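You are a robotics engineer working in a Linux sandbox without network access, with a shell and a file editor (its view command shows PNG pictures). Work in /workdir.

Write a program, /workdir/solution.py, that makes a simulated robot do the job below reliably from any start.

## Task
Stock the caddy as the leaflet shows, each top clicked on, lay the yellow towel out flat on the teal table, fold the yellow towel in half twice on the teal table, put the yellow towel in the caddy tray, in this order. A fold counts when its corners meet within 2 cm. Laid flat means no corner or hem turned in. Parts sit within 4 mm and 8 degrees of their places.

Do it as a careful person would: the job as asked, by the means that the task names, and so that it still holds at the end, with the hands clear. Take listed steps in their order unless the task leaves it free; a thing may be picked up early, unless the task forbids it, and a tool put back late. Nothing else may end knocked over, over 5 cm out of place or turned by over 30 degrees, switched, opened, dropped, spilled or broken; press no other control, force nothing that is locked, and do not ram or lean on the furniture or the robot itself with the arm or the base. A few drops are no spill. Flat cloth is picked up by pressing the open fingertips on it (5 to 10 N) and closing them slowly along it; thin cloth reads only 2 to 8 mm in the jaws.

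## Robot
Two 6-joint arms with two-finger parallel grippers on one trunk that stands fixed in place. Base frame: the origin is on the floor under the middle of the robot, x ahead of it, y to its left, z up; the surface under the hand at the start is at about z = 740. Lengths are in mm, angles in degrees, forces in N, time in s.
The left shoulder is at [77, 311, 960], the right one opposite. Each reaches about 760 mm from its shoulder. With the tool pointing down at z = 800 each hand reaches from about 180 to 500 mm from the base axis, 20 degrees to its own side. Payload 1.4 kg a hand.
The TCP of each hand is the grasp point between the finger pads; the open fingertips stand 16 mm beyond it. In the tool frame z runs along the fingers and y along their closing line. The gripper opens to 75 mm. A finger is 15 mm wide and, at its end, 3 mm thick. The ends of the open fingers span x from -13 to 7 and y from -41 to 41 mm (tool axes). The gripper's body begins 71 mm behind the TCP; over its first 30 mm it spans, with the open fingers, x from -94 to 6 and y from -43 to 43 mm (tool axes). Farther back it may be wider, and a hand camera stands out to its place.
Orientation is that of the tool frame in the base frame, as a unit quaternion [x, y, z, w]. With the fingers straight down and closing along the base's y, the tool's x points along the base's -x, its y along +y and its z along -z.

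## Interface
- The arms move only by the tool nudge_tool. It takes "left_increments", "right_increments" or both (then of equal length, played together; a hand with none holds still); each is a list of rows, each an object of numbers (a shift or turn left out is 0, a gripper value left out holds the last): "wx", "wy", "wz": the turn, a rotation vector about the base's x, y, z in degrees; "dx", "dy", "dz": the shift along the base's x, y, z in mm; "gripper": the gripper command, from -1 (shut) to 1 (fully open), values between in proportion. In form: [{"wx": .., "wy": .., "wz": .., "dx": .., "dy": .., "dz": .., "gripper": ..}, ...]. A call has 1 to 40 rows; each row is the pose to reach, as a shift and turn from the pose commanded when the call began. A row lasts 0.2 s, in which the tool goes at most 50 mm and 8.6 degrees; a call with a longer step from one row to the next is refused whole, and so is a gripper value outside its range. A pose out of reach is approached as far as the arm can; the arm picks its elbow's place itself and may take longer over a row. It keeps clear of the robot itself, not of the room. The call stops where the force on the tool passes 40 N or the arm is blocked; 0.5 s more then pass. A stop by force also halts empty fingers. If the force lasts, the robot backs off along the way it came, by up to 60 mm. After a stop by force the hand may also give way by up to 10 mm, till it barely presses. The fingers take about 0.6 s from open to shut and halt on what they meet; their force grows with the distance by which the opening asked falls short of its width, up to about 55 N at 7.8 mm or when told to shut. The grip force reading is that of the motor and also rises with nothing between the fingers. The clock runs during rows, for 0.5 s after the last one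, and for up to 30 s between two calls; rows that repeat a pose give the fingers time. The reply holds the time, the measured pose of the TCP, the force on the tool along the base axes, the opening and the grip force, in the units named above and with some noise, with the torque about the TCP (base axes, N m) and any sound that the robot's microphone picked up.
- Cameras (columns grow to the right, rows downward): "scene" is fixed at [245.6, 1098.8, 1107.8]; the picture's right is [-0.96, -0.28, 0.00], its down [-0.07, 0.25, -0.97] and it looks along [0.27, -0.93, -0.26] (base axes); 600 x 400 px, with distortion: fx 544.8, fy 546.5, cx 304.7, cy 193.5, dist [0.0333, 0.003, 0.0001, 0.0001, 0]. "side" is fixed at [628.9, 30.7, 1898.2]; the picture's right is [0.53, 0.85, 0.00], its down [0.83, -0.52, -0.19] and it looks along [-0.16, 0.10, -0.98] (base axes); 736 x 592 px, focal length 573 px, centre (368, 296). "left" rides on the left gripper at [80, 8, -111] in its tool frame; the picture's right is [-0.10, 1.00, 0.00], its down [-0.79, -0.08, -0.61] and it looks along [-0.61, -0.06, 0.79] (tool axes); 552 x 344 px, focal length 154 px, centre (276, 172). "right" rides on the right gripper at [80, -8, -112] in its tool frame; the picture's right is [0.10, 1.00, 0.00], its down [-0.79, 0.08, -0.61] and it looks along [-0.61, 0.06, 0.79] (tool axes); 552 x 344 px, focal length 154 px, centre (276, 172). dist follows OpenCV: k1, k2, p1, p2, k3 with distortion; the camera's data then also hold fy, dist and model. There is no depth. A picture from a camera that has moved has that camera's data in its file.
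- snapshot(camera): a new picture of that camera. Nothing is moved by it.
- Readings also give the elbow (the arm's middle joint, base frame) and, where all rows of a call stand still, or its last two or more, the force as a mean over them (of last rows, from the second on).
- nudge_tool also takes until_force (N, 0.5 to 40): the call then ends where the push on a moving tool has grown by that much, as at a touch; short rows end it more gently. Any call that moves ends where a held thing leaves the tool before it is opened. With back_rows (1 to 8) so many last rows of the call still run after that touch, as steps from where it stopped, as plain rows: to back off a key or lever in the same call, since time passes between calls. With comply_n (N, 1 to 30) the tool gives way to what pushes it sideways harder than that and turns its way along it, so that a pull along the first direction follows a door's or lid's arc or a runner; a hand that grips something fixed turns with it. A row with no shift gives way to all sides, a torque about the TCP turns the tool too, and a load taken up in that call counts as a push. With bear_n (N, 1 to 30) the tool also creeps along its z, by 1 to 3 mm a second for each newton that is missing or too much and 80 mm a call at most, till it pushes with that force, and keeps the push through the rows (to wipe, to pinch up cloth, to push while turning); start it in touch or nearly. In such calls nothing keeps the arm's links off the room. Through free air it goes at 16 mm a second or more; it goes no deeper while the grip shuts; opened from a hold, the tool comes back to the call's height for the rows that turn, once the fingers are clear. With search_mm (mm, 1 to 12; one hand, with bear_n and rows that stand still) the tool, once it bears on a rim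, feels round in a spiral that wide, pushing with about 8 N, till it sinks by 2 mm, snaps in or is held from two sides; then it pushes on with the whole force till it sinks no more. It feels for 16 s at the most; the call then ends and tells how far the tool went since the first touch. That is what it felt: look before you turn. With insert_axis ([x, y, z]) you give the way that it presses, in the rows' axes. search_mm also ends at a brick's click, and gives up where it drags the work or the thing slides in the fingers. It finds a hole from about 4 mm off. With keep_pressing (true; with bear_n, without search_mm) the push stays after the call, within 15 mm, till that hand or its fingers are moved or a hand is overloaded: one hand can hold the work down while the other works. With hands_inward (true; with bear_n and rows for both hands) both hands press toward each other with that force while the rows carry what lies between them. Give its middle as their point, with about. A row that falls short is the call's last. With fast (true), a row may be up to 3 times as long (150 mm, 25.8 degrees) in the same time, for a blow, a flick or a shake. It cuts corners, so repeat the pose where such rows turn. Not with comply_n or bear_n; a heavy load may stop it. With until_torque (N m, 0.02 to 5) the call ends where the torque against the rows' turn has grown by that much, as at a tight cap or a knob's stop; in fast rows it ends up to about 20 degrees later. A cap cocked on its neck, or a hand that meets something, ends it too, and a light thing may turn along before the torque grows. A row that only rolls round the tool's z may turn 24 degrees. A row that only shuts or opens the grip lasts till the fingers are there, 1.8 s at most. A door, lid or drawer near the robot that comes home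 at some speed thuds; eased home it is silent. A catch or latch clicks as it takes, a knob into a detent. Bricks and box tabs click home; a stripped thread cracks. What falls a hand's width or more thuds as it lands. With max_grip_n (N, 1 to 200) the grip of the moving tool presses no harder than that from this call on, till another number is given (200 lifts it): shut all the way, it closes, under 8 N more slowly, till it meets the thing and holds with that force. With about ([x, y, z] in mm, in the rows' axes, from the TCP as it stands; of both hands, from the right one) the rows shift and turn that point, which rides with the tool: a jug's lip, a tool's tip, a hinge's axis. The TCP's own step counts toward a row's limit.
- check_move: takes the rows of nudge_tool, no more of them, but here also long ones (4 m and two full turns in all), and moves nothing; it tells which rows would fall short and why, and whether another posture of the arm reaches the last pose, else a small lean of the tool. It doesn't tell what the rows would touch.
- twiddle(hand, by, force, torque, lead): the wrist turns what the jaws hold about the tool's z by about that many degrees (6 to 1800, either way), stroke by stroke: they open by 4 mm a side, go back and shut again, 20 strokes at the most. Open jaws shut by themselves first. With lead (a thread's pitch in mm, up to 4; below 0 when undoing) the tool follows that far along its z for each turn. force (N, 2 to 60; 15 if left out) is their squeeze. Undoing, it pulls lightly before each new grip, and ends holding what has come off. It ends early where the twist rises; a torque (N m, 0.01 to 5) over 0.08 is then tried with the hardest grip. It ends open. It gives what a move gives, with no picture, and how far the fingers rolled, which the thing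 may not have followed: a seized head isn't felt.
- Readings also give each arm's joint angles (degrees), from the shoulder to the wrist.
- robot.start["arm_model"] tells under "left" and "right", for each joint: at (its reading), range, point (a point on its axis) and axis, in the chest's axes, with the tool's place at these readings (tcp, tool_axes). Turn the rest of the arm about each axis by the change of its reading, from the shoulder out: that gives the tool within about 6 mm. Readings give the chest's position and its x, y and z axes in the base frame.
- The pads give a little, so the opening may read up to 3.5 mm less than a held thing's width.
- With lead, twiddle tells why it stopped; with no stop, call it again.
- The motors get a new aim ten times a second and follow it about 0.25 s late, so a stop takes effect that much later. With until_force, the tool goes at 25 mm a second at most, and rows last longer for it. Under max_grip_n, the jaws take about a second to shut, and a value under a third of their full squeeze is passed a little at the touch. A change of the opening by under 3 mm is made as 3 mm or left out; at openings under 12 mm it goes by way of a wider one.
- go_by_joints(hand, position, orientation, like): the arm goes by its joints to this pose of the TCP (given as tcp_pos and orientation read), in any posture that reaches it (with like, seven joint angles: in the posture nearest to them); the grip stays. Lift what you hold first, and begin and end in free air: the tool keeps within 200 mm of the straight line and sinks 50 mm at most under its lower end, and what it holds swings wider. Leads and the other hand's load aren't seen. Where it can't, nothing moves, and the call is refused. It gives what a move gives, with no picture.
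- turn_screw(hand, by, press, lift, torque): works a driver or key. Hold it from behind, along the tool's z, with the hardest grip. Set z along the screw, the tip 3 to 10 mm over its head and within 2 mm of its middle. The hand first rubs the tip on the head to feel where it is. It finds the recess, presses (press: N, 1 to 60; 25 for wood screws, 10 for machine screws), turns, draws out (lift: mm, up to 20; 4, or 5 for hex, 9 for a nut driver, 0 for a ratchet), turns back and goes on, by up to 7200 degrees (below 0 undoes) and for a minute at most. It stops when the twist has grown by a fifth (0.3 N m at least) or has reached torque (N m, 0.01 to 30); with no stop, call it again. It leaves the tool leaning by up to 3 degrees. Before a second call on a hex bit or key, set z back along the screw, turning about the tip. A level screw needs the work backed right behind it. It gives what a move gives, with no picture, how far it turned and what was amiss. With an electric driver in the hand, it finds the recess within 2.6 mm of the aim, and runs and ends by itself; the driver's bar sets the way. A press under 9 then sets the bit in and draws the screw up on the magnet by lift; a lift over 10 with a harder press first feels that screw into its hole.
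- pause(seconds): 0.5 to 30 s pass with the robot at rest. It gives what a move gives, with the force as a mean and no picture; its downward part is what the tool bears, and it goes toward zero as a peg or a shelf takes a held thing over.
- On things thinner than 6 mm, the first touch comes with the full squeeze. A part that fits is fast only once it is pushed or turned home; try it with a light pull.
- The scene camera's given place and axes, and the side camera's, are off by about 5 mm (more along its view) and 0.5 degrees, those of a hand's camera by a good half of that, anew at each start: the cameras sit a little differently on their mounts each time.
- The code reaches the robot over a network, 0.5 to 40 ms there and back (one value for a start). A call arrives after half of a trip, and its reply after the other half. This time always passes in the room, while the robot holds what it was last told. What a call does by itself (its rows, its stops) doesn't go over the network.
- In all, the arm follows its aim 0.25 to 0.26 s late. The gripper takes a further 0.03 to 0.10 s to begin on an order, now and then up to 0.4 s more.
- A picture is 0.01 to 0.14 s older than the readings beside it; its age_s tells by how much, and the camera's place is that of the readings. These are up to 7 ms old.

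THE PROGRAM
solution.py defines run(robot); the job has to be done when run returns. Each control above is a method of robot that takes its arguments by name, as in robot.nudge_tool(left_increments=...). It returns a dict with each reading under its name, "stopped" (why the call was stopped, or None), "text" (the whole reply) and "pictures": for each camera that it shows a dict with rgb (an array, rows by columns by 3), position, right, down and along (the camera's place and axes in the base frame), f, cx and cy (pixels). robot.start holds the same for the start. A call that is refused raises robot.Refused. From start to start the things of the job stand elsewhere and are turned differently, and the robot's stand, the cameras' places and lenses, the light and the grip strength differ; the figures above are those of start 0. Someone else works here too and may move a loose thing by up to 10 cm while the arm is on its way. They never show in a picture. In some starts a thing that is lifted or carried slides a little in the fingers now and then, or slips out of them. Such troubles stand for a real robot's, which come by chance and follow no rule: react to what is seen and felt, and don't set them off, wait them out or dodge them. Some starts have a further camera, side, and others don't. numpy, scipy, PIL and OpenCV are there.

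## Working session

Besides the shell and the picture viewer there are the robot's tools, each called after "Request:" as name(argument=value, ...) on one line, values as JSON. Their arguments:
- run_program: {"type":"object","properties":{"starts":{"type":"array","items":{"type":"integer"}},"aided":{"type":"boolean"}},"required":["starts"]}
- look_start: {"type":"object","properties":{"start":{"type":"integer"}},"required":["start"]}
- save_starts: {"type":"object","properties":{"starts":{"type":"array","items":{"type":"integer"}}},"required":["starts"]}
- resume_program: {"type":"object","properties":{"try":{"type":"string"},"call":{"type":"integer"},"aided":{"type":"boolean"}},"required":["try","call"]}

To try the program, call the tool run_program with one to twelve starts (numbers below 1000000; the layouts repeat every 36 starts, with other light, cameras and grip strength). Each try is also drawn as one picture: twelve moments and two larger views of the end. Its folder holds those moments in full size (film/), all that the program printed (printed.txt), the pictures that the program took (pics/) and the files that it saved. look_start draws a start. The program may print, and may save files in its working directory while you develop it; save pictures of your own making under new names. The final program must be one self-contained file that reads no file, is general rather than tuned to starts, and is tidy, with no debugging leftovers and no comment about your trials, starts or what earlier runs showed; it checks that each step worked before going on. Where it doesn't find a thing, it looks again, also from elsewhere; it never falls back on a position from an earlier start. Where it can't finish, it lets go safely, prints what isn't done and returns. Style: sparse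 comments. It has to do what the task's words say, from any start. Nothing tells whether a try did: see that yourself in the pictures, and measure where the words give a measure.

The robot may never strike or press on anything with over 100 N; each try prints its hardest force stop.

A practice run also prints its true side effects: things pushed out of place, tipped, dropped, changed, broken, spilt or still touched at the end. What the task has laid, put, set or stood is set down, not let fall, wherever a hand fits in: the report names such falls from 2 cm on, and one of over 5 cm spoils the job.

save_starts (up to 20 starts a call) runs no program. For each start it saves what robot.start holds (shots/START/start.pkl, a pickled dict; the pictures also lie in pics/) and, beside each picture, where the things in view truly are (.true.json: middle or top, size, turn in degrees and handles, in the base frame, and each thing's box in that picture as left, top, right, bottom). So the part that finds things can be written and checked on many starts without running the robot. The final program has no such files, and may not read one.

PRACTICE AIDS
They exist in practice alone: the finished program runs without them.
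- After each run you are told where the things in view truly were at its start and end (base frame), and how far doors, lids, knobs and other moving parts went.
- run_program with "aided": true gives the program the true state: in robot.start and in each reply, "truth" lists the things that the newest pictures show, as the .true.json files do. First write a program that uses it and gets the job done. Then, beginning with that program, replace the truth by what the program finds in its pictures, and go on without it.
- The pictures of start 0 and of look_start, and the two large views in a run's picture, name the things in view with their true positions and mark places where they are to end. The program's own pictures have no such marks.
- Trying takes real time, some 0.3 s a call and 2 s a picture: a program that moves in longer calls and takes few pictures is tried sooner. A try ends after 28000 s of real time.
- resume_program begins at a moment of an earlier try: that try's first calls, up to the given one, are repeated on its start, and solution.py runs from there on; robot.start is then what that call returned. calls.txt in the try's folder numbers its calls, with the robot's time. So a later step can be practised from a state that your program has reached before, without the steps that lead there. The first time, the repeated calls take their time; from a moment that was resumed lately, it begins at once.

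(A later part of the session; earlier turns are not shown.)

```bash
cd /workdir; cat src/i_towel.py
```

```text
def tip_of(R):
    """The way from the TCP to the lowest part of the fingertips."""
    x = np.clip(-1.5 - 40 * R[2, 0], -8, 5)
    return np.r_[(R @ [x, 0, TIP])[:2], min((R @ [edge, 0, TIP])[2] for edge in (-8, 5))]


def tip_pose(xy, height, R):
    return at_height(xy, height) - tip_of(R), R


def toward(R, way):
    """The jaws' closing line on the table, in the sense of that way, and shortened where it runs across it."""
    closing = unit(R[:2, 1])
    return closing * np.clip(2 * closing @ way, -1, 1)


class Grip:
    """A pinch at the cloth's rim: the outer finger sweeps the rim against the inner one, which stays at the anchor.

    On a pile of layers the hand leans by the pile's height, so that the outer finger still reaches the table.
    At a level over the table it doesn't press, and takes only what lies higher.
    """

    PRESS = 7.0

    def __init__(self, corner, yaw, tilt, bite, pile=0.0, level=0.0):
        self.corner, self.yaw, self.tilt, self.pile, self.level = corner, yaw, tilt, pile, level
        self.way, self.aligned = toward(attitude(yaw), corner.inward), abs(heading(yaw + 90) @ corner.inward)
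        self.bite = bite if self.aligned > 0.85 else max(bite, 34.0)
        gap = self.bite + 7
        self.opening = np.hypot(gap, pile)
        self.xy = corner.xy + (self.bite - gap / 2) * corner.inward
        self.anchor = self.xy + gap / 2 * self.way

    def at(self, xy, level=None):
        return Grip(Corner(xy, self.corner.edges), self.yaw, self.tilt, self.bite, self.pile, level or self.level)

    def attitude(self, lean):
        return swung(attitude(self.yaw, self.tilt), unit(self.way), lean)

    def pose(self, height=0.0, opening=None):
        """The tool's pose at that opening, with the outer fingertip at that height."""
        opening = self.opening if opening is None else opening
        lean = np.degrees(np.arcsin(self.pile / max(opening, 19)))
        across, rise = heading(lean)
        height += self.level + (opening / 2 + 3) * rise
        return tip_pose(self.anchor - opening / 2 * across * self.way, height, self.attitude(lean))

    def steps(self):
        """Presses and shuts. On a pile the push helps the outer finger over the table, and eases off under the rim."""
        push = np.r_[0.22 * self.pile * self.way, -self.PRESS] * (self.level == 0)
        steps = [Step(*self.pose(), pace=4), Step(*self.pose(), force=push * UP, rows=3), Step(*self.pose(), force=push * UP, rows=2)]
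        for width, ease in zip([*np.linspace(self.opening, 13, 5)[1:], 0.0], (0, 0.01, 0.03, 0.05, 0.06)):
            steps.append(Step(*self.pose(0, width), width, (1 - ease * self.pile) * push, rows=1 + (width > 0)))
        return steps


class Handler:
    """Looks at the towel, pinches it, carries it and lets it go."""

    def __init__(self, cell):
        self.cell, self.scene, self.rig = cell, cell.scene, cell.rig
        self.left, self.right = cell.arms
        self.shape, self.views = None, []
        self.last = self.scene.towel.corners.mean(0) if self.scene.towel else self.scene.caddy.xy - [0, 500]

    def outlook(self, arm, points, known, sides, other):
        """The free pose from which the camera shows most of what isn't known of the points, and what it adds."""
        (shift, axes), options = arm.model.eye(), []
        for dx, dy, height in itertools.product((-240, -170, -100, -30), sides, (200, 270)):
            spot = np.maximum(points[:, :2].mean(0) + [dx, dy * arm.sign], [215, -700])
            for turned, tilt in itertools.product(range(-90, 91, 30), (-18, 0, 18, 36)):
                p, R = at_height(spot, height), attitude(arm.radial(spot) + turned, tilt)
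                rays = points - p - R @ shift
                u, v, depth = (rays @ R @ axes).T
                sight = (abs(u) < 1.65 * depth) & (abs(v) < depth) & ((abs(u) > 0.75 * depth) | (v < -0.22 * depth))
                gain = sight * ~Trunk.hides(p + R @ shift, rays) * sharpness(rays) ** 2
                options.append((np.exp(-4 * (known + gain)).mean() + abs(turned) / 3000, p, R, gain))
        for _, p, R, gain in sorted(options, key=lambda option: option[0])[:200]:
            if (arm.model.reaches(p, R, 50) and clearance([(p, R)], OPEN, self.scene.obstacles()) > 25
                    and all(apart(arm.model.body(p, R), body) > 50 for body in other)):
                return (p, R), gain
        return None, 0.0

    def views_of(self, xy, sides=(130, 220)):
        """New views of these places on the table, by both hands where they can."""
        points, goals, known = np.c_[xy, np.full(len(xy), TABLE)], {}, 0.0
        first = self.cell.nearest_arm(xy.mean(0))
        for arm in (first, self.cell.other(first)):
            goal, gain = self.outlook(arm, points, known, sides, [hand.model.body(*goals[hand]) for hand in goals])
            known = known + gain
            if goal:
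                goals[arm] = goal
            else:
                self.cell.park(arm)
        if goals:
            self.cell.go_together(goals)
        return [self.snap(arm) for arm in goals]

    def snap(self, arm):
        view = arm.snap()
        self.scene.register(view)
        return view

    def look(self, reach=200):
        """Finds the towel's whole outline."""
        home = self.scene.caddy.xy - [0, 380]
        for xy in (self.last, home, home - [0, 300], home + [150, -150], self.last):
            grid = Grid(xy - 400, xy + 400, 2)
            self.views = self.views_of(xy + Grid((-reach, -reach), (reach + 1, reach + 1), reach / 4).xy.reshape(-1, 2))
            for more in range(3, -1, -1):
                shape = Shape(self.views, grid, self.scene.caddy)
                if shape.area < 6000 or self.scene.caddy.local(at_height(shape.centre, 0))[1] > -Caddy.HALF[1]:
                    break
                self.shape, self.last, self.scene.towel = shape, shape.centre, Heap(shape.outline)
                hidden = shape.hidden()
                hidden = hidden[hidden[:, 0] > self.cell.near_edge() + 8]
                if len(hidden) < 8 or not more:
                    show(self, "shape")  #dev
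                    return shape
                beyond = hidden[::3] + 50 * unit(hidden[::3] - shape.centre)
                self.views += self.views_of(np.r_[hidden[::3], beyond], (-100, 0, 130, 220))
        raise Failure("the towel is not to be found")

    def grips(self, arm, corner, bite, least=0.0, wanted=None, pile=0.0, tilts=(0, 10, 18, 25, 31, 37, 43, 47)):
        """Ways to pinch a corner, as (cost, grip), the cheapest first."""
        radial, found = arm.radial(corner.xy), []
        obstacles = self.scene.obstacles(self.scene.towel)
        if corner.xy[0] < self.cell.near_edge() + 6:
            return []
        for yaw in bearing(corner.inward) + np.arange(0, 360, 15):
            turned, options = wrap(yaw - radial), []
            for tilt in tilts if abs(turned) < 100 and Grip(corner, yaw, 0, bite).aligned >= least else ():
                grip = Grip(corner, radial + turned, tilt, bite, pile)
                bend = arm.model.bend(*grip.pose())
                room = bend > 24 and min(clearance([grip.pose()], grip.opening, obstacles), clearance(
                    [arm.model.command(*grip.pose(), -grip.PRESS * UP)], grip.opening, [Trunk], table=False) - 7)
                if room > 5:
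                    options.append((0.4 * abs(tilt - tilts[0]) + 0.8 * max(52 - bend, 0) + 0.3 * max(25 - room, 0), grip))
                    if bend > 52:
                        break
            if options:
                cost, grip = min(options, key=lambda option: option[0])
                twist = 0 if wanted is None else max(abs(wrap(yaw - wanted)) - 55, 0) / 4
                found.append((cost + abs(turned) / 25 + 25 * max(0.93 - grip.aligned, 0) + twist, grip))
        return sorted(found, key=lambda item: item[0])

    def pair(self, corners, wanted, bite=None):
        """The best grips of both hands on two corners, and their cost."""
        options = [[(cost, grip, np.vstack([arm.model.body(*grip.pose(height, 0)) for height in (0, 70)]))
                    for cost, grip in self.grips(arm, corner, bite or corner.bite, 0.8 * (corner.angle > 125), wanted)]
                   for arm, corner in zip(self.cell.arms, corners)]
        for left, right in sorted(itertools.product(*options), key=lambda two: two[0][0] + two[1][0]):
            if apart(left[2], right[2]) > 50:
                return left[0] + right[0], {self.left: left[1], self.right: right[1]}
        return np.inf, None

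    def approach(self, grips, refine=None):
        """Brings the open fingers over the grips and looks again. Returns the grips as they are then, or None."""
        goals = {arm: arm.raised(*grip.pose(), TABLE + 100, 0) for arm, grip in grips.items()}
        if None in goals.values() or self.cell.go_together(goals):
            return None
        views = [self.snap(arm) for arm in grips]
        if not all(self.shape.agrees(view, grip.xy) for view, grip in zip(views, grips.values())):
            return None
        shape = Shape(self.views + views, self.shape.grid, self.scene.caddy)
        corners = refine(shape) if refine else shape.corners(165)
        for arm, grip in grips.items():
            nearest = min(corners, key=lambda corner: norm(corner.xy - grip.corner.xy), default=grip.corner)
            note("take", arm.side, "yaw", int(grip.yaw), "tilt", grip.tilt, "al", grip.aligned, "bite", grip.bite, grip.corner.xy, "moved", nearest.xy - grip.corner.xy, "angle", int(nearest.angle), true_corner(self, nearest.xy))  #dev
            grips[arm] = grip.at(nearest.xy) if norm(nearest.xy - grip.corner.xy) < 25 else grip
            arm.trust_readings()
        self.rig.move({arm: [Step(*goals[arm], grip.opening), Step(*grip.pose(14 + grip.pile), pace=14)]
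                       for arm, grip in grips.items()})
        return grips

    def shut(self, grips):
        """Pinches the cloth and lifts it a little; tells whether it is held."""
        for arm in grips:
            arm.trust_readings()
        self.rig.move({arm: grip.steps() for arm, grip in grips.items()}, rest=2)
        note("shut", [(arm.width, arm.pose()[0] - grip.pose(0, 0)[0], arm.force[2]) for arm, grip in grips.items()])  #dev
        self.rig.move({arm: [Step(*grip.pose(0, 0), 0.0, rows=2), Step(*grip.pose(14, 0), pace=7)] for arm, grip in grips.items()})
        held(self, grips, "taken")  #dev
        if self.holds(grips):
            return True
        self.let_go({arm: -grip.corner.inward for arm, grip in grips.items()})
        return False

    def take(self, grips, refine=None):
        """Returns the grips as they were made, or None with the hands empty."""
        grips = self.approach(grips, refine)
        return grips if grips and self.shut(grips) else None

    def take_one(self, arm, options, refine=None):
        self.cell.park(self.cell.other(arm))
        grips = options and self.take({arm: options[0][1]}, refine)
        return grips[arm] if grips else None

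    @staticmethod
    def holds(arms):
        return all(arm.width > 0.4 and arm.asked < 20 for arm in arms)

    def posture(self, arm, xy, height, yaw):
        """The most upright pose that has the fingertips there without stretching the arm."""
        radial, options = arm.radial(xy), []
        upright = attitude(radial + np.clip(wrap(yaw - radial), -104, 104))
        for swing in range(0, int(min(47 + height / 6, 85)), 3):
            pose = tip_pose(xy, height, arm.swung(upright, xy, swing))
            options.append((min(arm.model.bend(*pose), 48), swing, pose))
            if options[-1][0] == 48:
                break
        note("UNREACHED", arm.side, xy, height) if max(option[0] for option in options) < 20 else None  #dev
        return max(options, key=lambda option: option[:2])[2]

    def room(self, poses, opening=34.0):
        return clearance(poses, opening, self.scene.obstacles(self.scene.towel))

    def course(self, arm, places):
        """Poses through (xy, height, yaw) places, with the hand turned aside where it would come near something."""
        options = []
        for aside in (0, 25, -25, 50, -50):
            poses = [self.posture(arm, xy, height, yaw + aside * min(2.5 * (k + 1) / len(places), 1))
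                     for k, (xy, height, yaw) in enumerate(places)]
            options.append((self.room(poses) - abs(aside) / 10, poses))
            if self.room(poses) > 20:
                break
        note("course", arm.side, [round(option[0]) for option in options]) if len(options) > 1 else None  #dev
        return max(options, key=lambda option: option[0])[1]

    def carry(self, courses, pace=22.0, rest=1):
        """Takes the hands through their poses; tells whether the cloth is still held."""
        stopped = self.rig.move({arm: [Step(*pose, pace=pace) for pose in poses] for arm, poses in courses.items()}, rest)
        return self.holds(courses) and not stopped

    def steer(self, paths, pace=22.0, rest=1):
        return self.carry({arm: self.course(arm, places) for arm, places in paths.items()}, pace, rest)

    def tip(self, arm):
        p, R = arm.pose()
        return p + tip_of(R)

    def let_go(self, ways, stroke=0.0, opening=32.0):
        """Opens with the inner finger at rest; that finger then strokes the rim flat, the way the rim points."""
        plans = {}
        for arm, way in ways.items():
            p, R = arm.pose()
            arm.trust_readings()
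            opened = p + np.r_[(opening - arm.width) / 2 * toward(R, way), 1 + opening / 2 * abs(R[2, 1])]
            end = opened + np.r_[stroke * way, 0]
            plans[arm] = [Step(opened, R, opening), Step(opened, R), Step(end, R, pace=6), Step(end + 22 * UP, R, pace=8),
                          Step(*(arm.raised(end, R, end[2] + 70, 0) or (end + 40 * UP, R)), pace=20)]
        self.rig.move(plans, rest=0)

    def slip_off(self, arm, way, slope=0.35, opening=40.0):
        """Lets go with a leaning hand: the upper finger opens, and the lower one is drawn out that way."""
        p, R = arm.pose()
        arm.trust_readings()
        opened = p + (opening - arm.width) / 2 * R[:, 1] * np.sign(R[2, 1])
        out = opened + 32 * np.r_[way, slope]
        arm.move(Step(opened, R, opening, rows=3), Step(opened, R), Step(out, R, pace=6), Step(out + 60 * UP, R, pace=15), rest=0)

    def abandon(self, arms):
        """Lowers what is still held onto the table with one hand, and lets go."""
        note("ABANDON", [(arm.side, arm.width) for arm in arms])  #dev
        holding = [arm for arm in arms if self.holds([arm])][-1:]
        free = {arm: heading(0) for arm in arms if arm not in holding}
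        if free:
            self.let_go(free)
        for arm in holding:
            self.cell.park(self.cell.other(arm))
            tip, yaw = self.tip(arm), bearing(arm.pose()[1][:, 1]) - 90
            xy = np.array([max(tip[0], self.cell.near_edge() + 150), min(tip[1], self.scene.caddy.xy[1] - 280)])
            self.steer({arm: [(xy, max(tip[2] - TABLE, 30), yaw), (xy + [60, 0], 15, yaw)]})
            self.let_go({arm: heading(0)})
            self.last = xy
```

```bash
cd /workdir; cat src/e_motion.py src/f_look.py src/y_main.py
```

```text
def clearance(poses, opening, obstacles, held=None, table=True):
    points = hand_points(opening)
    if held:
        points = np.vstack([points, held.kind.clouds[0][::3] @ held.axes.T + held.origin])
    points = np.array([p + points @ R.T for p, R in poses])
    wrist = points[:, (hand_points(opening)[:, 2] < -30).nonzero()[0], 2].min() - TABLE
    return min([wrist] * table + [obstacle.gap(points).min() for obstacle in obstacles])


def apart(first, second):
    return norm(first[:, None] - second, axis=2).min()


def glide(start, end, count):
    """Even steps from one (place, attitude, opening) to another."""
    swing = turn_of(end[1] @ start[1].T)
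    return [(start[0] + t * (end[0] - start[0]), turn(t * swing) @ start[1], start[2] + t * (end[2] - start[2]))
            for t in np.linspace(0, 1, count + 1)[1:]]


def rows_for(start, end, pace):
    return max(norm(end[0] - start[0]) / pace, np.degrees(norm(turn_of(end[1] @ start[1].T))) / 8, 1)


class Step:
    """A pose to go to, the opening to have there and the force to push with; pace is in mm a row."""

    def __init__(self, p, R, opening=None, force=None, pace=45.0, rows=1):
        self.p, self.R, self.opening = np.array(p, float), R, opening
        self.force, self.pace, self.rows = force, pace, rows


class Arm:
    def __init__(self, rig, side):
        self.rig, self.side = rig, side
        self.sign = 1 if side == "left" else -1
        self.model = Model(rig.robot.start, side)
        self.aim = self.model.chain(self.q)[:2]
        self.asked, self.held = OPEN, None

    @property
    def q(self):
        """The joint readings, sharpened by the finer reading of the tool's place."""
        q = np.radians(self.rig.readings[self.side + "_joint angles"])[Model.JOINTS]
        got, _, points, axes = self.model.chain(q)
        J = np.cross(axes, got - points)
        return q + J @ np.linalg.solve(J.T @ J + 4e4 * np.eye(3), self.rig.readings[self.side + "_tcp_pos"] - got)

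    @property
    def width(self):
        return self.rig.readings[self.side + "_grip_width"]

    @property
    def force(self):
        return np.array(self.rig.readings[self.side + "_contact_force"])

    def pose(self):
        return self.model.tool(self.q)

    def radial(self, xy):
        return bearing(np.asarray(xy)[:2] - self.model.base[:2])

    def trust_readings(self):
        """Counts the next move from where the hand is, so that it makes up for the joints' lag."""
        self.aim = self.model.chain(self.q)[:2]

    def move(self, *steps, **options):
        return self.rig.move({self: steps}, **options)

    def arc(self, start, end, count=None):
        """Poses from one to another, swinging round the arm's base."""
        base, polar = self.model.base[:2], []
        for p, R in (start, end):
            angle = self.radial(p)
            polar.append((np.array([norm(p[:2] - base), angle, p[2]]), turn(-np.radians(angle) * UP) @ R))
        (a, first), (b, last) = polar
        rolls = [np.radians(wrap(bearing(R[:, 1]) - 90)) for R in (first, last)]
        first, last = turn(-rolls[0] * UP) @ first, turn(-rolls[1] * UP) @ last
        count = count or int(np.ceil(max(norm(end[0] - start[0]) / 85, abs(rolls[1] - rolls[0]) / 0.25, 1)))
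        poses = []
        for t in np.linspace(0, 1, count + 1)[1:]:
            radius, angle, z = a + t * (b - a)
            yaw = np.radians(angle) + rolls[0] + t * (rolls[1] - rolls[0])
            poses.append((np.r_[base + radius * heading(angle), z],
                          turn(yaw * UP) @ turn(t * turn_of(last @ first.T)) @ first))
        return poses

    def within_reach(self, p, R, pull=0.0, bend=35.0):
        inward = -np.r_[heading(self.radial(p)), 0]
        pull = min(pull, max(norm((p - self.model.base)[:2]) - 260, 0))
        for shift in (0, 15, 30, 50, 75, 100, 140, -20, -40):
            if self.model.reaches(p + (pull + shift) * inward, R, bend):
                return p + (pull + shift) * inward
        return None

    def swung(self, R, xy, degrees):
        """The attitude with its fingers swung away from the arm's base."""
        return swung(R, heading(self.radial(xy)), degrees)

    def raised(self, p, R, height, pull):
        for frame, degrees in itertools.product((R, attitude(bearing(R[:, 1]) - 90)), (0, 15, 30)):
            frame = self.swung(frame, p, degrees)
            place = self.within_reach(np.r_[p[:2], height], frame, pull)
            if place is not None:
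                return place, frame
        return None

    def route(self, p, R, obstacles, opening=None):
        """Steps up, over and down to a pose, as low as the obstacles allow."""
        start, options = self.pose(), []
        width = self.width if self.held else max(self.width, opening or 0)
        for pull, rise in [(pull, rise) for pull in (0, 70, 140) for rise in (0, 20, 40, 65, 95, 130)]:
            height = max(start[0][2], p[2]) + rise
            ends = [self.raised(*pose, height, pull) for pose in (start, (p, R))]
            if None in ends:
                continue
            poses = [ends[0], *self.arc(*ends), (p, R)]
            dense = [ends[0], *self.arc(*ends, 4 * len(poses)), *((at, R) for at in line(ends[1][0], p, 5)[1:3])]
            room = min(clearance(dense, width, obstacles, self.held), 14)
            options.append((room - 0.01 * len(options), poses))
            if room == 14:
                break
        room, poses = max(options, key=lambda option: option[0], default=(-1, None))
        note("route room", room, len(options)) if room < 13 else None  #dev
        if room < min(clearance([start], width, obstacles, self.held) - 8, 0) or poses is None:
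            raise Failure("no free way for the %s hand" % self.side)
        if norm(poses[0][0] - start[0]) < 1 and np.allclose(poses[0][1], start[1]):
            poses = poses[1:]
        if len(poses) > 1 and norm(poses[-2][0] - p) < 1 and np.allclose(poses[-2][1], R):
            poses = poses[:-1]
        pace = 35 if self.held else 45
        return [Step(*pose, None if k == 0 and len(poses) > 1 else opening, pace=pace) for k, pose in enumerate(poses)]

    def settle(self, p, R, within=1.0, tries=2):
        for _ in range(tries):
            at, frame = self.pose()
            if norm(at - p) < within and norm(turn_of(R @ frame.T)) < 0.01:
                break
            self.trust_readings()
            self.move(Step(p, R))

    def snap(self):
        if self.q[2] < np.radians(50):
            self.rig.call("pause", seconds=1.5)
        picture = self.rig.call("snapshot", camera=self.side)["pictures"][self.side]
        return View(self.model, self.q, self.width, picture)


class Rig:
    def __init__(self, robot):
        self.robot, self.readings, self.heard = robot, dict(robot.start), ""
        self.left, self.right = self.arms = [Arm(self, "left"), Arm(self, "right")]

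    def call(self, name, **arguments):
        reply = getattr(self.robot, name)(**arguments)
        self.readings.update(reply)
        self.heard += str(reply.get("heard", ""))
        return reply

    def move(self, plans, rest=1, **options):
        """Plays the arms' steps side by side. Returns why it stopped short, or None."""
        tracks = {arm: [(*arm.aim, arm.asked)] for arm in plans}
        for steps in zip(*plans.values()):
            legs = [(track[-1], (*arm.model.command(step.p, step.R, step.force),
                                 track[-1][2] if step.opening is None else step.opening))
                    for (arm, track), step in zip(tracks.items(), steps)]
            count = np.ceil(max(max(rows_for(*leg, step.pace), step.rows) for step, leg in zip(steps, legs)))
            for track, leg in zip(tracks.values(), legs):
                track += glide(*leg, int(count))
        return self.play({arm: arm.model.attainable(track[1:]) for arm, track in tracks.items()}, rest, options)

    def play(self, tracks, rest, options):
        tracks, setbacks = {arm: track + track[-1:] * rest for arm, track in tracks.items()}, 0
        while any(tracks.values()):
            chunks = {arm: [(*arm.aim, arm.asked)] for arm in tracks}
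            for items in zip(*tracks.values()):
                count = np.ceil(max(rows_for(chunk[-1], item, 48) - 0.01 for chunk, item in zip(chunks.values(), items)))
                for chunk, item in zip(chunks.values(), items):
                    chunk += glide(chunk[-1], item, int(count))
            rows = {arm.side + "_increments": [self.row(arm, *item) for item in chunk[1:41]] for arm, chunk in chunks.items()}
            reply = self.call("nudge_tool", **rows, **options)
            short = dict(re.findall(r"(left|right) hand out of reach.*?row (\d+)", reply["text"]))
            played = min(map(int, short.values()), default=40)
            for arm, chunk in chunks.items():
                p, R, arm.asked = chunk[:played + 1][-1]
                arm.aim, tracks[arm] = (p, R), chunk[played + 1:][2 * len(short):] or chunk[played + 1:][-1:]
                if arm.side in short or reply["stopped"]:
                    arm.trust_readings()
            setbacks += bool(short)
            note("short", [l[60:] for l in reply["text"].splitlines() if "out of reach" in l]) if short else None  #dev
            if reply["stopped"] or setbacks > 4:
                note("stopped:", reply["stopped"])  #dev
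                return reply["stopped"] or "out of reach"
        return None

    @staticmethod
    def row(arm, p, R, opening):
        values = [*(p - arm.aim[0]), *np.degrees(turn_of(R @ arm.aim[1].T)), np.clip(2 * opening / OPEN - 1, -1, 1)]
        return dict(zip(("dx", "dy", "dz", "wx", "wy", "wz", "gripper"), map(float, values)))

    def swing(self, goals, opening=None):
        """Takes hands that are clear of the table's things to their poses."""
        starts = {arm: arm.pose() for arm in goals}
        count = max(len(arm.arc(starts[arm], goal)) for arm, goal in goals.items())
        for arm in goals:
            arm.trust_readings()
        return self.move({arm: [Step(p, R, opening) for p, R in arm.arc(starts[arm], goal, count)]
                          for arm, goal in goals.items()})


class Cell:
    """The robot and what it knows: looking, finding things and getting about."""

    # x, y, height, yaw, tilt and lean of the left hand and of the right hand.
    SURVEY = [((310, 300, 250, 0, 0, 0), (320, -290, 250, 0, 0, 0)),
              ((350, 390, 200, -45, 0, 15), (330, -80, 220, 60, 15, 0)),
              ((390, 270, 160, 70, 0, -25), (450, -60, 190, 20, 25, 5)),
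              ((320, 190, 160, 25, -8, 10), (290, -130, 170, 105, 0, -15)),
              ((490, 130, 200, -15, 28, 0), (420, -230, 170, -50, -5, 25)),
              ((420, -10, 190, -45, 22, 0), (270, -380, 200, 50, 0, 0)),
              ((270, 130, 180, -95, -5, 10), (500, -300, 220, 30, 25, -15))]

    def __init__(self, robot):
        self.rig = Rig(robot)
        self.left, self.right = self.arms = self.rig.arms
        self.scene = Scene(arm.model for arm in self.arms)

    def other(self, arm):
        return self.right if arm is self.left else self.left

    def survey(self):
        views = {arm: [View(arm.model, arm.q, arm.width, self.rig.robot.start["pictures"][arm.side])]
                 for arm in self.arms}
        for poses in self.SURVEY:
            self.rig.swing({arm: (at_height(pose, pose[2]), attitude(*pose[3:])) for arm, pose in zip(self.arms, poses)})
            for arm in self.arms:
                views[arm].append(arm.snap())
        scene, every = self.scene, views[self.left] + views[self.right]
        scene.caddy = Caddy.search(views[self.left]) or Caddy.search(every, range(-40, 50, 10))
        if scene.caddy is None:
            raise Failure("the caddy is not in sight")
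        rim = scene.caddy.world(rings([(150, 25)]))
        for arm in self.arms:
            fit_fingers(views[arm])
            for view in sorted(views[arm], key=lambda view: -view.sees(rim).sum() / norm(view.p - rim.mean(0))):
                view.place()
                scene.add(view)
            for view in views[arm]:
                view.place()
                view.mask_hand()
            scene.find_table([view for view in every if view.marks])
        scene.leaflet, scene.towel = Leaflet.search(every), Heap.search(every)
        for name in KINDS:
            self.spot(name, every, self.table_grid())
        for view in every:
            scene.register(view)
        scene.views = [view for view in every if view.marks]
        scene.kept = len(scene.views)
        scene.adjust(3)
        for view in every:
            view.forget()
        self.report("survey")  #dev

    def near_edge(self):
        edge = self.scene.edges.get("near")
        return edge.xy[0] if edge else self.scene.caddy.xy[0] - Caddy.HALF[0]

    def table_grid(self, around=None, reach=170):
        left = self.scene.edges["left"].xy[1] if "left" in self.scene.edges else 650.0
        low, high = np.array([self.near_edge(), -650.0]), np.array([self.near_edge() + 640, min(left, 650)])
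        if around is not None:
            low, high = np.maximum(low, around - reach), np.minimum(high, around + reach)
        return Grid(low, high, 3)

    def only(self, name, views):
        """The views, blind where the other parts are."""
        clouds = [cloud for part in self.scene.parts.values() if part.name != name for cloud in part.clouds()]
        return [view.without(clouds) for view in views]

    def spot(self, name, views, grid):
        scene = self.scene
        part = Part.search(name, self.only(name, views), grid, scene.obstacles(scene.parts.get(name), scene.towel, Trunk))
        if part:
            scene.parts[name] = part
        return part

    def look(self, arm):
        view = arm.snap()
        self.take_in(arm, view)
        return view

    def take_in(self, arm, view):
        clear = view.clear.copy()
        if arm.held:
            arm.held.cover(view, view.clear, 0, 3)
        self.scene.add(view)
        view.clear = clear

    def go(self, arm, p, R, opening=None, but=()):
        if norm((self.other(arm).pose()[0] - p)[:2]) < 400 or (self.other(arm).pose()[0][1] - p[1]) * arm.sign > -300:
            self.park(self.other(arm))
        arm.trust_readings()
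        return arm.move(*arm.route(p, R, self.scene.obstacles(*but), opening))

    def routes(self, goals):
        """Routes of equal length for the hands, and how near they come to each other."""
        routes = {arm: arm.route(*goal, self.scene.obstacles(), OPEN) for arm, goal in goals.items()}
        count = max(map(len, routes.values()))
        routes = {arm: steps + steps[-1:] * (count - len(steps)) for arm, steps in routes.items()}
        bodies = [[arm.model.body(step.p, step.R) for step in routes[arm]] if arm in routes
                  else [arm.model.body(*arm.pose())] * count for arm in self.arms]
        return routes, min(map(apart, *bodies))

    def go_together(self, goals):
        routes, room = self.routes(goals)
        if room < 25 + 35 * (len(goals) == 1):
            for arm in self.arms:
                self.park(arm)
            routes = self.routes(goals)[0]
        for arm in goals:
            arm.trust_readings()
        return self.rig.move(routes)

    def park(self, arm):
        p, R = at_height((250, 430 * arm.sign), 200), attitude(20 * arm.sign)
        if norm(arm.pose()[0] - p) > 30:
            arm.trust_readings()
            arm.move(*arm.route(p, R, self.scene.obstacles()))

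    def vantage(self, arm, xy, distance, turned=0.0):
        """A free pose from which the arm's camera has the place in sight."""
        yaw = arm.radial(xy) + turned
        for tilt in (0, 10, 20, 30, 40, 50):
            R = attitude(yaw, tilt)
            p = at_height(xy, 0) - distance * R[:, 2]
            p[2] = max(p[2], TABLE + 135)
            if arm.model.reaches(p, R, 48) and clearance([(p, R)], OPEN, self.scene.obstacles()) > 15:
                return p, R
        return None

    def nearest_arm(self, xy):
        return min(self.arms, key=lambda arm: norm(xy - arm.model.base[:2]))

    def seek(self, name):
        """Looks for a part round the place where it was last seen, and then all over the table."""
        old = self.scene.parts.get(name)
        last = self.scene.caddy.xy - [0, 280] if old is None else old.xy
        views = []
        for shift in ((0, 0), (-90, -110), (110, 100), (110, -110), (-90, 110), (40, -300), (240, 0), (-40, 330)):
            xy = np.maximum(last + shift, [self.near_edge() + 70, -600])
            arm = self.nearest_arm(xy)
            pose = self.vantage(arm, xy, 190)
            if pose:
                self.go(arm, *pose, OPEN)
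                views.append(self.look(arm))
                part = self.spot(name, views, self.table_grid()) or self.spot(name, views[-1:], self.table_grid())
                if part:
                    return part
        return self.seek_fallen(name, views, self.table_grid(last, 320))

    def seek_fallen(self, name, views, grid):
        """Looks from several sides at the places that have most of the part's shade."""
        scene = self.scene
        shade = grid.average(self.only(name, views), lambda view: view.shade(KINDS[name].side[0]), 30, 0.05)[0]
        score = mean_under(shade, disc(5)) * (scene.leaflet.gap(grid.points(0)) > 0 if scene.leaflet else 1)
        for _ in range(2):
            xy, views = grid.best(score)[0], []
            arm = self.nearest_arm(xy)
            for turned, shift in ((-60, -50), (0, 0), (60, 50)):
                pose = self.vantage(arm, xy - shift * heading(arm.radial(xy) + 90), 150, turned)
                if pose and not self.go(arm, *pose, OPEN):
                    views.append(self.look(arm))
            part = len(views) > 1 and Part.fallen(name, self.only(name, views), xy, scene.caddy)
            note("fallen at", xy, len(views), DEV.get('truth', {}).get(NAMES[name]))  #dev
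            if part:
                scene.parts[name] = part
                return part
            score[norm(grid.xy - xy, axis=2) < 60] = 0
        raise Failure("the %s is not to be found" % name)

    def check_caddy(self, arm, view):
        """Whether the caddy is where it was; if not, finds it again."""
        view = view.without([cloud for part in self.scene.parts.values() for cloud in part.clouds()])
        if arm.held:
            arm.held.cover(view, view.clear, 0, 3)
        hits, count = support(view, Landmark.match(self.scene.caddy, view, 3), 1.5)
        note("caddy support", hits, count)  #dev
        if count < 12 or hits > 0.35 * count:
            return True
        self.seek_caddy(arm)
        return False

    def recheck_caddy(self, view):
        """Finds the caddy in a view that doesn't show it where it was."""
        if all(mark[0] is not self.scene.caddy for mark in view.marks):
            note("caddy not marked")  #dev
            self.find_caddy([view])

    def find_caddy(self, views):
        scene, old = self.scene, self.scene.caddy
        caddy = Caddy.search(views, np.degrees(old.pose[2]) + np.arange(-30, 31, 3)) if views else None
        if caddy:
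            caddy.filled, scene.caddy = old.filled, caddy
            caddy.refine(views)
            for part in scene.parts.values():
                if part.foot > 0:
                    part.pose[:2] = caddy.world(old.local(part.origin))[:2]
        return caddy

    def seek_caddy(self, arm):
        views = []
        for shift, turned in (((-30, -40), 0), ((-60, 60), -25), ((0, -140), 30)):
            pose = self.vantage(arm, self.scene.caddy.xy + shift, 240, turned)
            if pose:
                self.go(arm, *pose)
                views.append(arm.snap())
        if not self.find_caddy(views):
            raise Failure("the caddy is not to be found")
        for view in views:
            self.take_in(arm, view)

    def withdraw(self):
        """Sets down what a hand still holds, and takes the hands clear."""
        for arm in self.arms:
            if arm.held or arm.asked < 20:
                p, R = arm.pose()
                arm.trust_readings()
                arm.move(Step(*tip_pose(p + tip_of(R), 0, R), pace=5), until_force=12)
                (p, R), arm.held = arm.pose(), None
                arm.move(Step(p, R, min(arm.width + 20, OPEN), rows=4), Step(p + 80 * UP, R, pace=15))
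            self.park(arm)


def run(robot):
    cell, left = Cell(robot), ["stock the caddy", "lay the towel flat, fold it twice and put it in the tray"]
    try:
        cell.survey()
        for worker in (Stocker, Folder):
            worker(cell).run()
            left.pop(0)
    except (Failure, robot.Refused) as failure:
        print("Not done: %s (%s)." % ("; ".join(left), failure))
    try:
        cell.withdraw()
    except (Failure, robot.Refused) as failure:
        print("The hands are not parked (%s)." % failure)
```

```bash
cd /workdir; cat src/z_dev.py src/h_shape.py; cat t77.py; cat fs.py; cat tail_stow.py
```

```text
import os, pickle, time, traceback
DEV = {'t0': time.time(), 'log': None, 'n': 0, 'time': 0}
cv2.setNumThreads(1)
np.set_printoptions(precision=1, suppress=True, linewidth=200)


def note(*words):
    text = ' '.join('%.2f' % w if isinstance(w, (float, np.floating)) else str(w) for w in words)
    print('[%d %.0fs %.0fr]' % (DEV['n'], DEV['time'], time.time() - DEV['t0']), text, file=DEV['log'], flush=True)


def keep(name, rgb):
    if DEV['log'] or DEV.get('dir'):
        cv2.imwrite(os.path.join(DEV.get('dir', '.'), '%04d_%s.png' % (DEV['n'], name)), np.clip(rgb, 0, 255).astype(np.uint8)[..., ::-1])


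class Recorder:
    def __init__(self, robot):
        self.robot, self.start, self.Refused = robot, robot.start, robot.Refused
        self.file = open('calls.pkl', 'wb'); DEV['log'] = open('notes.txt', 'w'); self.put('start', {}, robot.start)

    def put(self, name, args, reply):
        r = dict(reply)
        if 'truth' in r: DEV['truth'] = {t['name']: t for t in r['truth']}
        DEV['time'] = r.get('time', DEV['time'])
        r['pictures'] = {k: dict(p, rgb=cv2.imencode('.png', p['rgb'])[1]) for k, p in r.get('pictures', {}).items()}
        pickle.dump((name, args, r), self.file); self.file.flush()

    def __getattr__(self, name):
        def call(**args):
            DEV['n'] += 1
            try: reply = getattr(self.robot, name)(**args)
            except self.Refused as e:
                self.put(name, args, {'refused': str(e)}); note('REFUSED', e); raise
            self.put(name, args, reply)
            return reply
        return call


_run = globals().get('run')


def run(robot):
    robot = Recorder(robot)
    try: globals().get('trial', _run)(robot)
    except Exception:
        note(traceback.format_exc()); print(traceback.format_exc()[-300:])


def variant(*values):
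    try: return values[int(os.getcwd().split('start')[1].split('_')[0]) % len(values)]
    except Exception: return values[0]


NAMES = {'tin': 'wax tin', 'applicator': 'wax applicator', 'bottle': 'polish bottle', 'lid': 'wax tin lid', 'cap': 'polish cap', 'grip': 'applicator grip'}


def _offset(self):
    t = DEV.get('truth', {}).get('waxing caddy')
    if t and self.scene.caddy: DEV['off'] = np.r_[self.scene.caddy.xy - t['centre'][:2], 0]
    return DEV.get('off', np.zeros(3))


def _truth(self, name, foot, view=None, held=False):
    t = DEV.get('truth', {}).get(NAMES[name])
    if not t: return ''
    return 'true-est %s tilt %s' % (np.r_[t['centre'][:2], t['centre'][2] - t['size'][2] / 2] + _offset(self) - foot, t.get('tilt'))


def _report(self, tag):
    s = self.scene
    note(tag, 'caddy', s.caddy.pose, 'off', _offset(self), 'leaflet', s.leaflet and s.leaflet.pose, {k: p.xy for k, p in s.parts.items()})


Cell.truth, Cell.report = _truth, _report


class _Out(pickle.Pickler):
    def persistent_id(self, obj):
        if isinstance(obj, type) and globals().get(obj.__name__) is obj: return obj.__name__
        if isinstance(obj, Recorder) or type(obj).__name__ == 'Replay': return 'robot'
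        if isinstance(obj, np.ndarray) and obj.ndim > 1 and obj.size > 150000: return 'none'


def checkpoint(state, tag=''):
    if DEV['log']:
        with open('state_%04d.pkl' % DEV['n'], 'wb') as f: _Out(f).dump(state)
        note('checkpoint', tag)


def restore(path, robot):
    class In(pickle.Unpickler):
        def persistent_load(self, name): return robot if name == 'robot' else None if name == 'none' else globals()[name]
    DEV['n'] = int(path[-8:-4])
    return In(open(path, 'rb')).load()


def _towel(h):
    t = DEV.get('truth', {}).get('yellow towel')
    return (np.array(t['own_corners']) + _offset(h.cell) - [0, 0, TABLE], t) if t else (None, None)


def true_corner(h, xy):
    c, t = _towel(h)
    if c is None: return ''
    k = int(np.argmin(norm(c[:, :2] - xy, axis=1)))
    return 'true %d at %s' % (k, np.r_[c[k, :2] - xy, c[k, 2]])


def _flat(c): return ' '.join('(%d %d %d)' % tuple(p) for p in c.round())


def held(h, grips, tag):
    for arm in grips: keep(tag.replace(' ', '') + '_' + arm.side, arm.snap().rgb)
    try: keep(tag.replace(' ', '') + '_scene', h.rig.call('snapshot', camera='scene')['pictures']['scene']['rgb']) if tag in ('taut', 'over', 'carried') else None
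    except Exception: pass
    c, t = _towel(h)
    note(tag, [(arm.side, arm.width, (h.tip(arm) - [0, 0, TABLE]).round()) for arm in grips], '' if c is None else _flat(c))


def show(h, tag):
    c, t = _towel(h); s = h.shape
    g = Grid(h.last - 250, h.last + 250, 1.25)
    im = np.ascontiguousarray(np.clip(g.average(h.views, lambda v: v.rgb, 3, 0.001)[0], 0, 255).astype(np.uint8))
    f = lambda p: tuple(np.int32(g.cells(p[:2]) + .5))
    if tag != 'end':
        for p in s.outline: cv2.circle(im, f(p), 0, (255, 0, 0), -1)
        for k in s.corners(160): cv2.putText(im, '%d' % k.angle, f(k.xy - 22 * k.inward + [4, -12]), 0, .4, (0, 0, 0))
    if c is not None:
        for k, p in enumerate(c): cv2.circle(im, f(p), 2, (0, 0, 255), 1); cv2.putText(im, '%d:%d' % (k, p[2]), f(p + [-8 * (k - 1.5), 4, 0]), 0, .35, (255, 255, 255))
        note(tag, _flat(c), 'open', t['lies_open'], 'top', t['top_z'] - TABLE, 'area', s.area / 332 ** 2, 'SPREAD', max(norm((a - b)[:2]) for a in c for b in c))
    keep(tag, im)
    if c is not None and t['lies_open'] < 0.6 and s.measure()[2] < 25 or tag == 'end':
        with open('views_%04d.pkl' % DEV['n'], 'wb') as f: pickle.dump([(np.uint8(v.rgb), np.uint8(v.clear), v.p, v.R, v.focal, v.centre) for v in h.views] + [[k.xy for k in s.quad() or []], c], f)


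def sharpness(rays):
    """How finely a camera resolves the table at the ends of these rays; 1 from 300 mm straight above."""
    return -300 * rays[..., 2] / (rays ** 2).sum(-1)


def edge_beyond(views, ends, outward, height, scale, brink=0.0):
    """How far outward of a line's two ends the views show the cloth's edge, judged from so far along it; else nan.

    Short of the x of the table's brink there is no teal to be seen beside the cloth.
    """
    stations, found = line(*ends, 80, 0.01), []
    points = np.dstack([stations[:, None] + np.arange(-28, 48)[:, None] * outward, np.full((80, 76), TABLE + height)])
    for view in views:
        values, seen = view.read(np.dstack([view.warmth(), view.teal, view.cloth()]), points)
        warm, teal, yellow = (values > 0.5).transpose(2, 0, 1) & (seen > 0.8)
        floor = (points[..., 0] < brink + 5) & ~yellow & (seen > 0.8)
        cloth, bare = warm & ~floor, teal | floor
        rows, steps = np.nonzero(cloth[:, :-9] & cloth[:, 3:-6] & ~cloth[:, 4:-5] & bare[:, 9:])
        found.append(np.c_[stations[rows], steps - 24.5, sharpness(points[rows, steps] - view.p)])
    found, offsets = np.vstack(found), []
    for end in ends:
        along, values = norm(found[:, :2] - end, axis=1), found[:, 2]
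        J, weights = np.c_[np.ones(len(along)), along], np.exp(-along / scale) * found[:, 3]
        fit = np.array([np.median(values) if len(values) else 0, 0])
        for spread in (12, 6, 3, 3):
            trust = weights / (1 + ((values - J @ fit) / spread) ** 2)
            fit = np.linalg.solve(J.T @ (J * trust[:, None]) + np.diag([1e-6, 600 * (trust.sum() + 2)]), J.T @ (trust * values))
        offsets.append(fit[0] if trust.sum() > 0.6 else np.nan)
    return np.array(offsets)


class Shape:
    """The towel's outline on the table, pieced together from several views."""

    SIDE = 332.0
    STEP = 2.0

    def __init__(self, views, grid, caddy):
        self.grid, points = grid, grid.points(6.5)
        total, weight, bare = 0.0, 1e-4, 1.0 * (caddy.gap(points) < 2)
        for view in views:
            warm, known = view.warmth(), cv2.dilate(np.maximum(view.teal, view.cloth()), disc(1))
            values, seen = view.read(np.dstack([warm * known, known, cv2.erode(view.teal, disc(2))]), points)
            under, sure = view.read(np.dstack([warm * known, known]), grid.points(1))
            trust = seen * sharpness(points - view.p) ** 4
            cloth = np.minimum(values[..., 0], 1 - sure * (under[..., 1] - under[..., 0]))
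            total, weight = total + trust * cloth, weight + trust * values[..., 1]
            bare = np.maximum(bare, values[..., 2] * (trust > 0.01))
        self.known = weight > 0.01
        self.cover = blur(total / weight * (1 - bare) * self.known, 0.7)
        count, labels, stats, _ = cv2.connectedComponentsWithStats(np.uint8(self.cover > 0.5))
        self.mask = np.zeros(labels.shape, np.uint8)
        self.area, self.outline = 0.0, np.zeros((0, 2))
        if count > 1:
            contours = cv2.findContours(np.uint8(labels == 1 + np.argmax(stats[1:, 4])), cv2.RETR_EXTERNAL,
                                        cv2.CHAIN_APPROX_NONE)[0]
            cv2.drawContours(self.mask, contours, 0, 1, -1)
            self.area = self.mask.sum() * grid.step ** 2
        if self.area > 1500:
            self.outline = self.trace(contours[0][:, 0, ::-1] * grid.step + grid.low)

    @property
    def centre(self):
        return self.grid.xy[self.mask > 0].mean(0).astype(float)

    def hidden(self):
        """The points of the outline beyond which nothing was seen."""
        sure = cv2.erode(np.float32(self.known), disc(3), borderValue=0)
        return self.outline[sample(sure, self.grid.cells(self.outline) + 0.5) < 0.5]

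    def agrees(self, view, xy):
        """Whether a new view shows the towel round that place as it was."""
        points = self.grid.points(3)[norm(self.grid.xy - xy, axis=2) < 110]
        inside = sample(blur(self.mask, 3), self.grid.cells(points[:, :2]) + 0.5)
        (teal, seen), cloth = view.read(view.teal, points), view.read(view.cloth(), points)[0]
        shares = [(seen * part * wrong).sum() / ((seen * part).sum() + 50)
                  for part, wrong in ((inside > 0.95, teal), (inside < 0.05, cloth))]
        note("agrees", np.array(shares) * 100)  #dev
        return shares[0] < 0.1 and shares[1] < 0.3

    def trace(self, cells):
        """The outline, anticlockwise and evenly spaced."""
        if cv2.contourArea(np.float32(cells), True) < 0:
            cells = cells[::-1]
        smooth = sum(np.roll(cells, k, 0) for k in range(-2, 3)) / 5
        along = unit(np.roll(smooth, -1, 0) - np.roll(smooth, 1, 0))
        outward = np.c_[along[:, 1], -along[:, 0]]
        offsets = np.arange(-4, 5.1, 0.5)
        cover = sample(self.cover, self.grid.cells(smooth[:, None] + offsets[:, None] * outward[:, None]) + 0.5)
        points = smooth + (offsets[0] - 0.25 + 0.5 * (cover > 0.5).sum(1))[:, None] * outward
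        points = np.r_[points, points[:1]]
        length = np.r_[0, np.cumsum(norm(np.diff(points, axis=0), axis=1))]
        stations = np.arange(0, length[-1], self.STEP)
        return np.c_[np.interp(stations, length, points[:, 0]), np.interp(stations, length, points[:, 1])]

    def run(self, index, way, longest=340.0):
        """The line along which the outline leaves a corner, and how far it keeps to a line."""
        points = self.outline[(index + way * np.arange(3, int(longest / self.STEP))) % len(self.outline)]
        centre = points[:14].mean(0)
        along = np.linalg.svd(points[:14] - centre)[2][0]
        along *= np.sign(along @ (points[13] - points[0]))
        count = 14
        while count < len(points):
            chord = unit(points[count] - points[0])
            if np.abs((points[:count] - points[0]) @ [chord[1], -chord[0]]).max() > 2.5 + 0.05 * count:
                break
            count += 1
        return centre, along, self.STEP * (count + 2)

    def corners(self, widest=140.0):
        """The outline's convex corners, anticlockwise."""
        points, found = self.outline, []
        ahead, behind = (unit(np.roll(points, k, 0) - points) for k in (-10, 10))
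        angles = np.degrees(np.arctan2(cross(ahead, behind), (ahead * behind).sum(1))) % 360
        least = np.min([np.roll(angles, k) for k in range(-10, 11)], axis=0)
        for index in np.nonzero((angles <= least) & (angles < widest))[0]:
            (a, onward, first), (b, back, second) = self.run(index, 1), self.run(index, -1)
            meet = a + onward * cross(b - a, back) / max(cross(onward, back), 0.1)
            found.append(Corner(meet if norm(meet - points[index]) < 7 else points[index], (onward, back),
                                (first, second), norm(meet - points[index]), index))
        return found

    def quad(self):
        """The four corners that span most of the outline."""
        quads = itertools.combinations(self.corners(), 4)
        return max(quads, key=lambda quad: cv2.contourArea(np.float32([c.xy for c in quad])), default=None)

    def box(self):
        """The corners of the least rectangle round the outline."""
        points = cv2.boxPoints(cv2.minAreaRect(np.float32(self.outline))).astype(float) if len(self.outline) else []
        return [Corner(points[k - 1], unit(points[[k, k - 2]] - points[k - 1])) for k in range(len(points))]

    def measure(self):
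        """The quad, its sides' lengths and how far the outline strays from it."""
        quad = self.quad()
        if quad is None:
            return None, np.zeros(4), np.inf
        points = np.array([corner.xy for corner in quad])
        polygon = np.float32(points)
        stray = max(abs(cv2.pointPolygonTest(polygon, tuple(point), True)) for point in self.outline)
        return quad, norm(np.roll(points, -1, 0) - points, axis=1), stray


class Corner:
    """A corner of the outline, with its two edges, how far they run straight and how much it is rounded off."""

    def __init__(self, xy, edges, lengths=(0, 0), blunt=0.0, index=0):
        self.xy, self.edges, self.lengths, self.blunt, self.index = xy, edges, lengths, blunt, index
        self.inward = unit(edges[0] + edges[1])
        self.angle = np.degrees(np.arccos(np.clip(edges[0] @ edges[1], -1, 1)))

    @property
    def bite(self):
        """How deep to pinch it: a clean corner needs little, and then comes out of the jaws without creases."""
        return 29.0 if self.likeness > 0.6 and min(self.lengths) > 70 else 36.0

    @property
    def likeness(self):
        """How much it looks like one of the towel's own corners, from 0 to 1."""
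        return np.exp(-((self.angle - 88) / 28) ** 2) * (0.6 + 0.4 * min(*self.lengths, 150) / 150)
import re,glob,sys,numpy as np
np.set_printoptions(precision=0,suppress=True,linewidth=220)
def pts(l): return np.array([list(map(float,x)) for x in re.findall(r'\((-?\d+) (-?\d+) (-?\d+)\)',l)])
for pat in sys.argv[1:]:
  for run in sorted(glob.glob('runs/'+pat),key=lambda s:(s.split('_')[0],int(s.split('start')[1]))):
    L=open(run+'/notes.txt').read().splitlines()
    for i,l in enumerate(L):
        if 'checkpoint stow' not in l: continue
        c=pts([x for x in L[:i] if '] shape' in x][-1]); o=np.argsort(c[:,2]); 
        s=''; 
        for x in L[i+1:]:
            if 'checkpoint' in x: break
            m=re.search(r'take left yaw (-?\d+) tilt (\d+) al \S+ bite (\d+) \[ *(\S+) +(\S+) *\] moved \[ *(\S+) +(\S+) *\]',x)
            if m:
                xy=np.array([float(m[4])+float(m[6]),float(m[5])+float(m[7])]); s+='t%2s b%s x%3d y-hem %s z%s'%(m[2],m[3],xy[0],' '.join('%3d'%v for v in c[o,1]-xy[1]),' '.join('%2d'%v for v in c[o,2]))
            m=re.search(r'shut \[\(([\d.]+), array\(\[([^\]]*)\]\), np.float64\(([^)]*)',x)
            if m: s+=' w%5s [%s] F%4s'%(m[1],' '.join('%4.1f'%float(v) for v in m[2].split(',')),m[3])
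            m=re.search(r"\] (taken|carried|in tray) \[\('left', ([\d.]+)",x)
            if m:
                s+=' %4s'%m[2]
                if m[1]=='taken': s+=' z'+' '.join('%2d'%v for v in pts(x)[o,2])
            m=re.search(r'\] end .*SPREAD ([\d.]+)',x)
            if m: s+=' S%3d'%float(m[1])
        if s: print('%-8s'%run[5:].replace('start',''),s)
# corner offsets by layer: L1 near-left (bottom), L2 far-left, L3 far-right, L4 near-right (top)
import re,glob,sys,numpy as np
np.set_printoptions(precision=0,suppress=True,linewidth=220)
def pts(l): return np.array([list(map(float,x)) for x in re.findall(r'\((-?\d+) (-?\d+) (-?\d+)\)',l)])
f=lambda v:'%4d%4d'%tuple(np.round(v[:2]))
acc={}
for pat in sys.argv[1:]:
  for run in sorted(glob.glob('runs/'+pat),key=lambda s:(s.split('_')[0],int(s.split('start')[1]))):
    order=None; out=''; last=None
    for l in open(run+'/notes.txt'):
        if re.search(r'\] (shape|end) ',l):
            c=pts(l)
            if len(c)<4: continue
            last=c; op=float(re.search(r'open ([\d.]+)',l)[1])
            if order is None: continue
            c=c[order]
            if stage in('half','aside') and op>0.4:
                out+=' %s L%s R%s |'%(stage,f(c[1]-c[0]),f(c[2]-c[3])); acc.setdefault(stage,[]).append(np.r_[(c[1]-c[0])[:2],(c[2]-c[3])[:2]]); stage='aside'
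            elif op<0.4 or '] end' in l:
                tag='end' if '] end' in l else 'qu'; d=c-c[0]; sp=max(np.linalg.norm((a-b)[:2]) for a in c for b in c)
                out+=' %s %s,%s,%s z%d S%3d |'%(tag,f(d[1]),f(d[2]),f(d[3]),c[3,2],sp)
                if sp<45: acc.setdefault(tag,[]).append(d[1:,:2].ravel())
        if '] over ' in l and "'left'" in l and last is not None:
            near=np.argsort(last[:,0])[:2]; far=np.argsort(last[:,0])[2:]
            near=near[np.argsort(-last[near,1])]; far=far[np.argsort(-last[far,1])]
            order=[near[0],far[0],far[1],near[1]]; stage='half'; out+='\n   ' if out else ''
    print('%-12s'%run[5:].replace('start',''),out)
for k,v in acc.items(): print(k,len(v),'median',np.median(v,0),'std',np.std(v,0))


def revive(robot, table):
    start = int(os.getcwd().split('start')[1].split('_')[0])
    run, n = table[start]
    h = restore('/workdir/runs/%s_start%d/state_%04d.pkl' % (run, start, n), robot)
    for arm in h.cell.arms:
        if arm.model.limits.shape == (6, 2): arm.model.limits = (arm.model.limits + np.radians([1, -1])).T
    return h, start


def rel(h, arm, tag, scene=False):
    keep(tag.replace(' ', ''), h.rig.call('snapshot', camera='scene' if scene else arm.side)['pictures']['scene' if scene else arm.side]['rgb'])
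    c, t = _towel(h); tip = h.tip(arm) - [0, 0, TABLE]
    note(tag, 'tip', tip.round(), 'w', arm.width, _flat(c - [tip[0], tip[1], 0]), 'spread', max(norm((a - b)[:2]) for a in c for b in c), 'top', t['top_z'] - TABLE)


def trial(robot):
    h, start = revive(robot, {1: ('016', 250)})
    h.look(130)
    arm, aside, bite = h.right, -18, 50
    creases = lambda shape: [Corner(side.xy + aside * side.edges[0], side.edges, side.lengths) for side in h.middles(shape)]
    crease = min(creases(h.shape), key=lambda side: side.xy[1])
    h.cell.park(h.left)
    grip = h.take({arm: h.grips(arm, crease, bite, 0.99, leans=(14, 42))[0][1]}, creases)[arm]
    rel(h, arm, 'pinched')
    inward = grip.corner.inward
    at = lambda s, z, lean=42: tip_pose(grip.anchor + s * inward, z, grip.attitude(lean))
    h.carry({arm: [at(12, 50, 40), at(40, 95, 35), at(70, 140, 25), at(90, 200, 10), at(160, 200, 0)]}, 24, 2)
    rel(h, arm, 'hang', True)
    rel(h, arm, 'hang')
    h.carry({arm: [at(156, 135, 0), at(104, 124, 10), at(62, 104, 25), at(30, 74, 38), at(10, 42), at(0, 14)]}, 12)
    rel(h, arm, 'laid')
    h.slip_off(arm, -inward, 40, 0.5)
    rel(h, arm, 'released')
```

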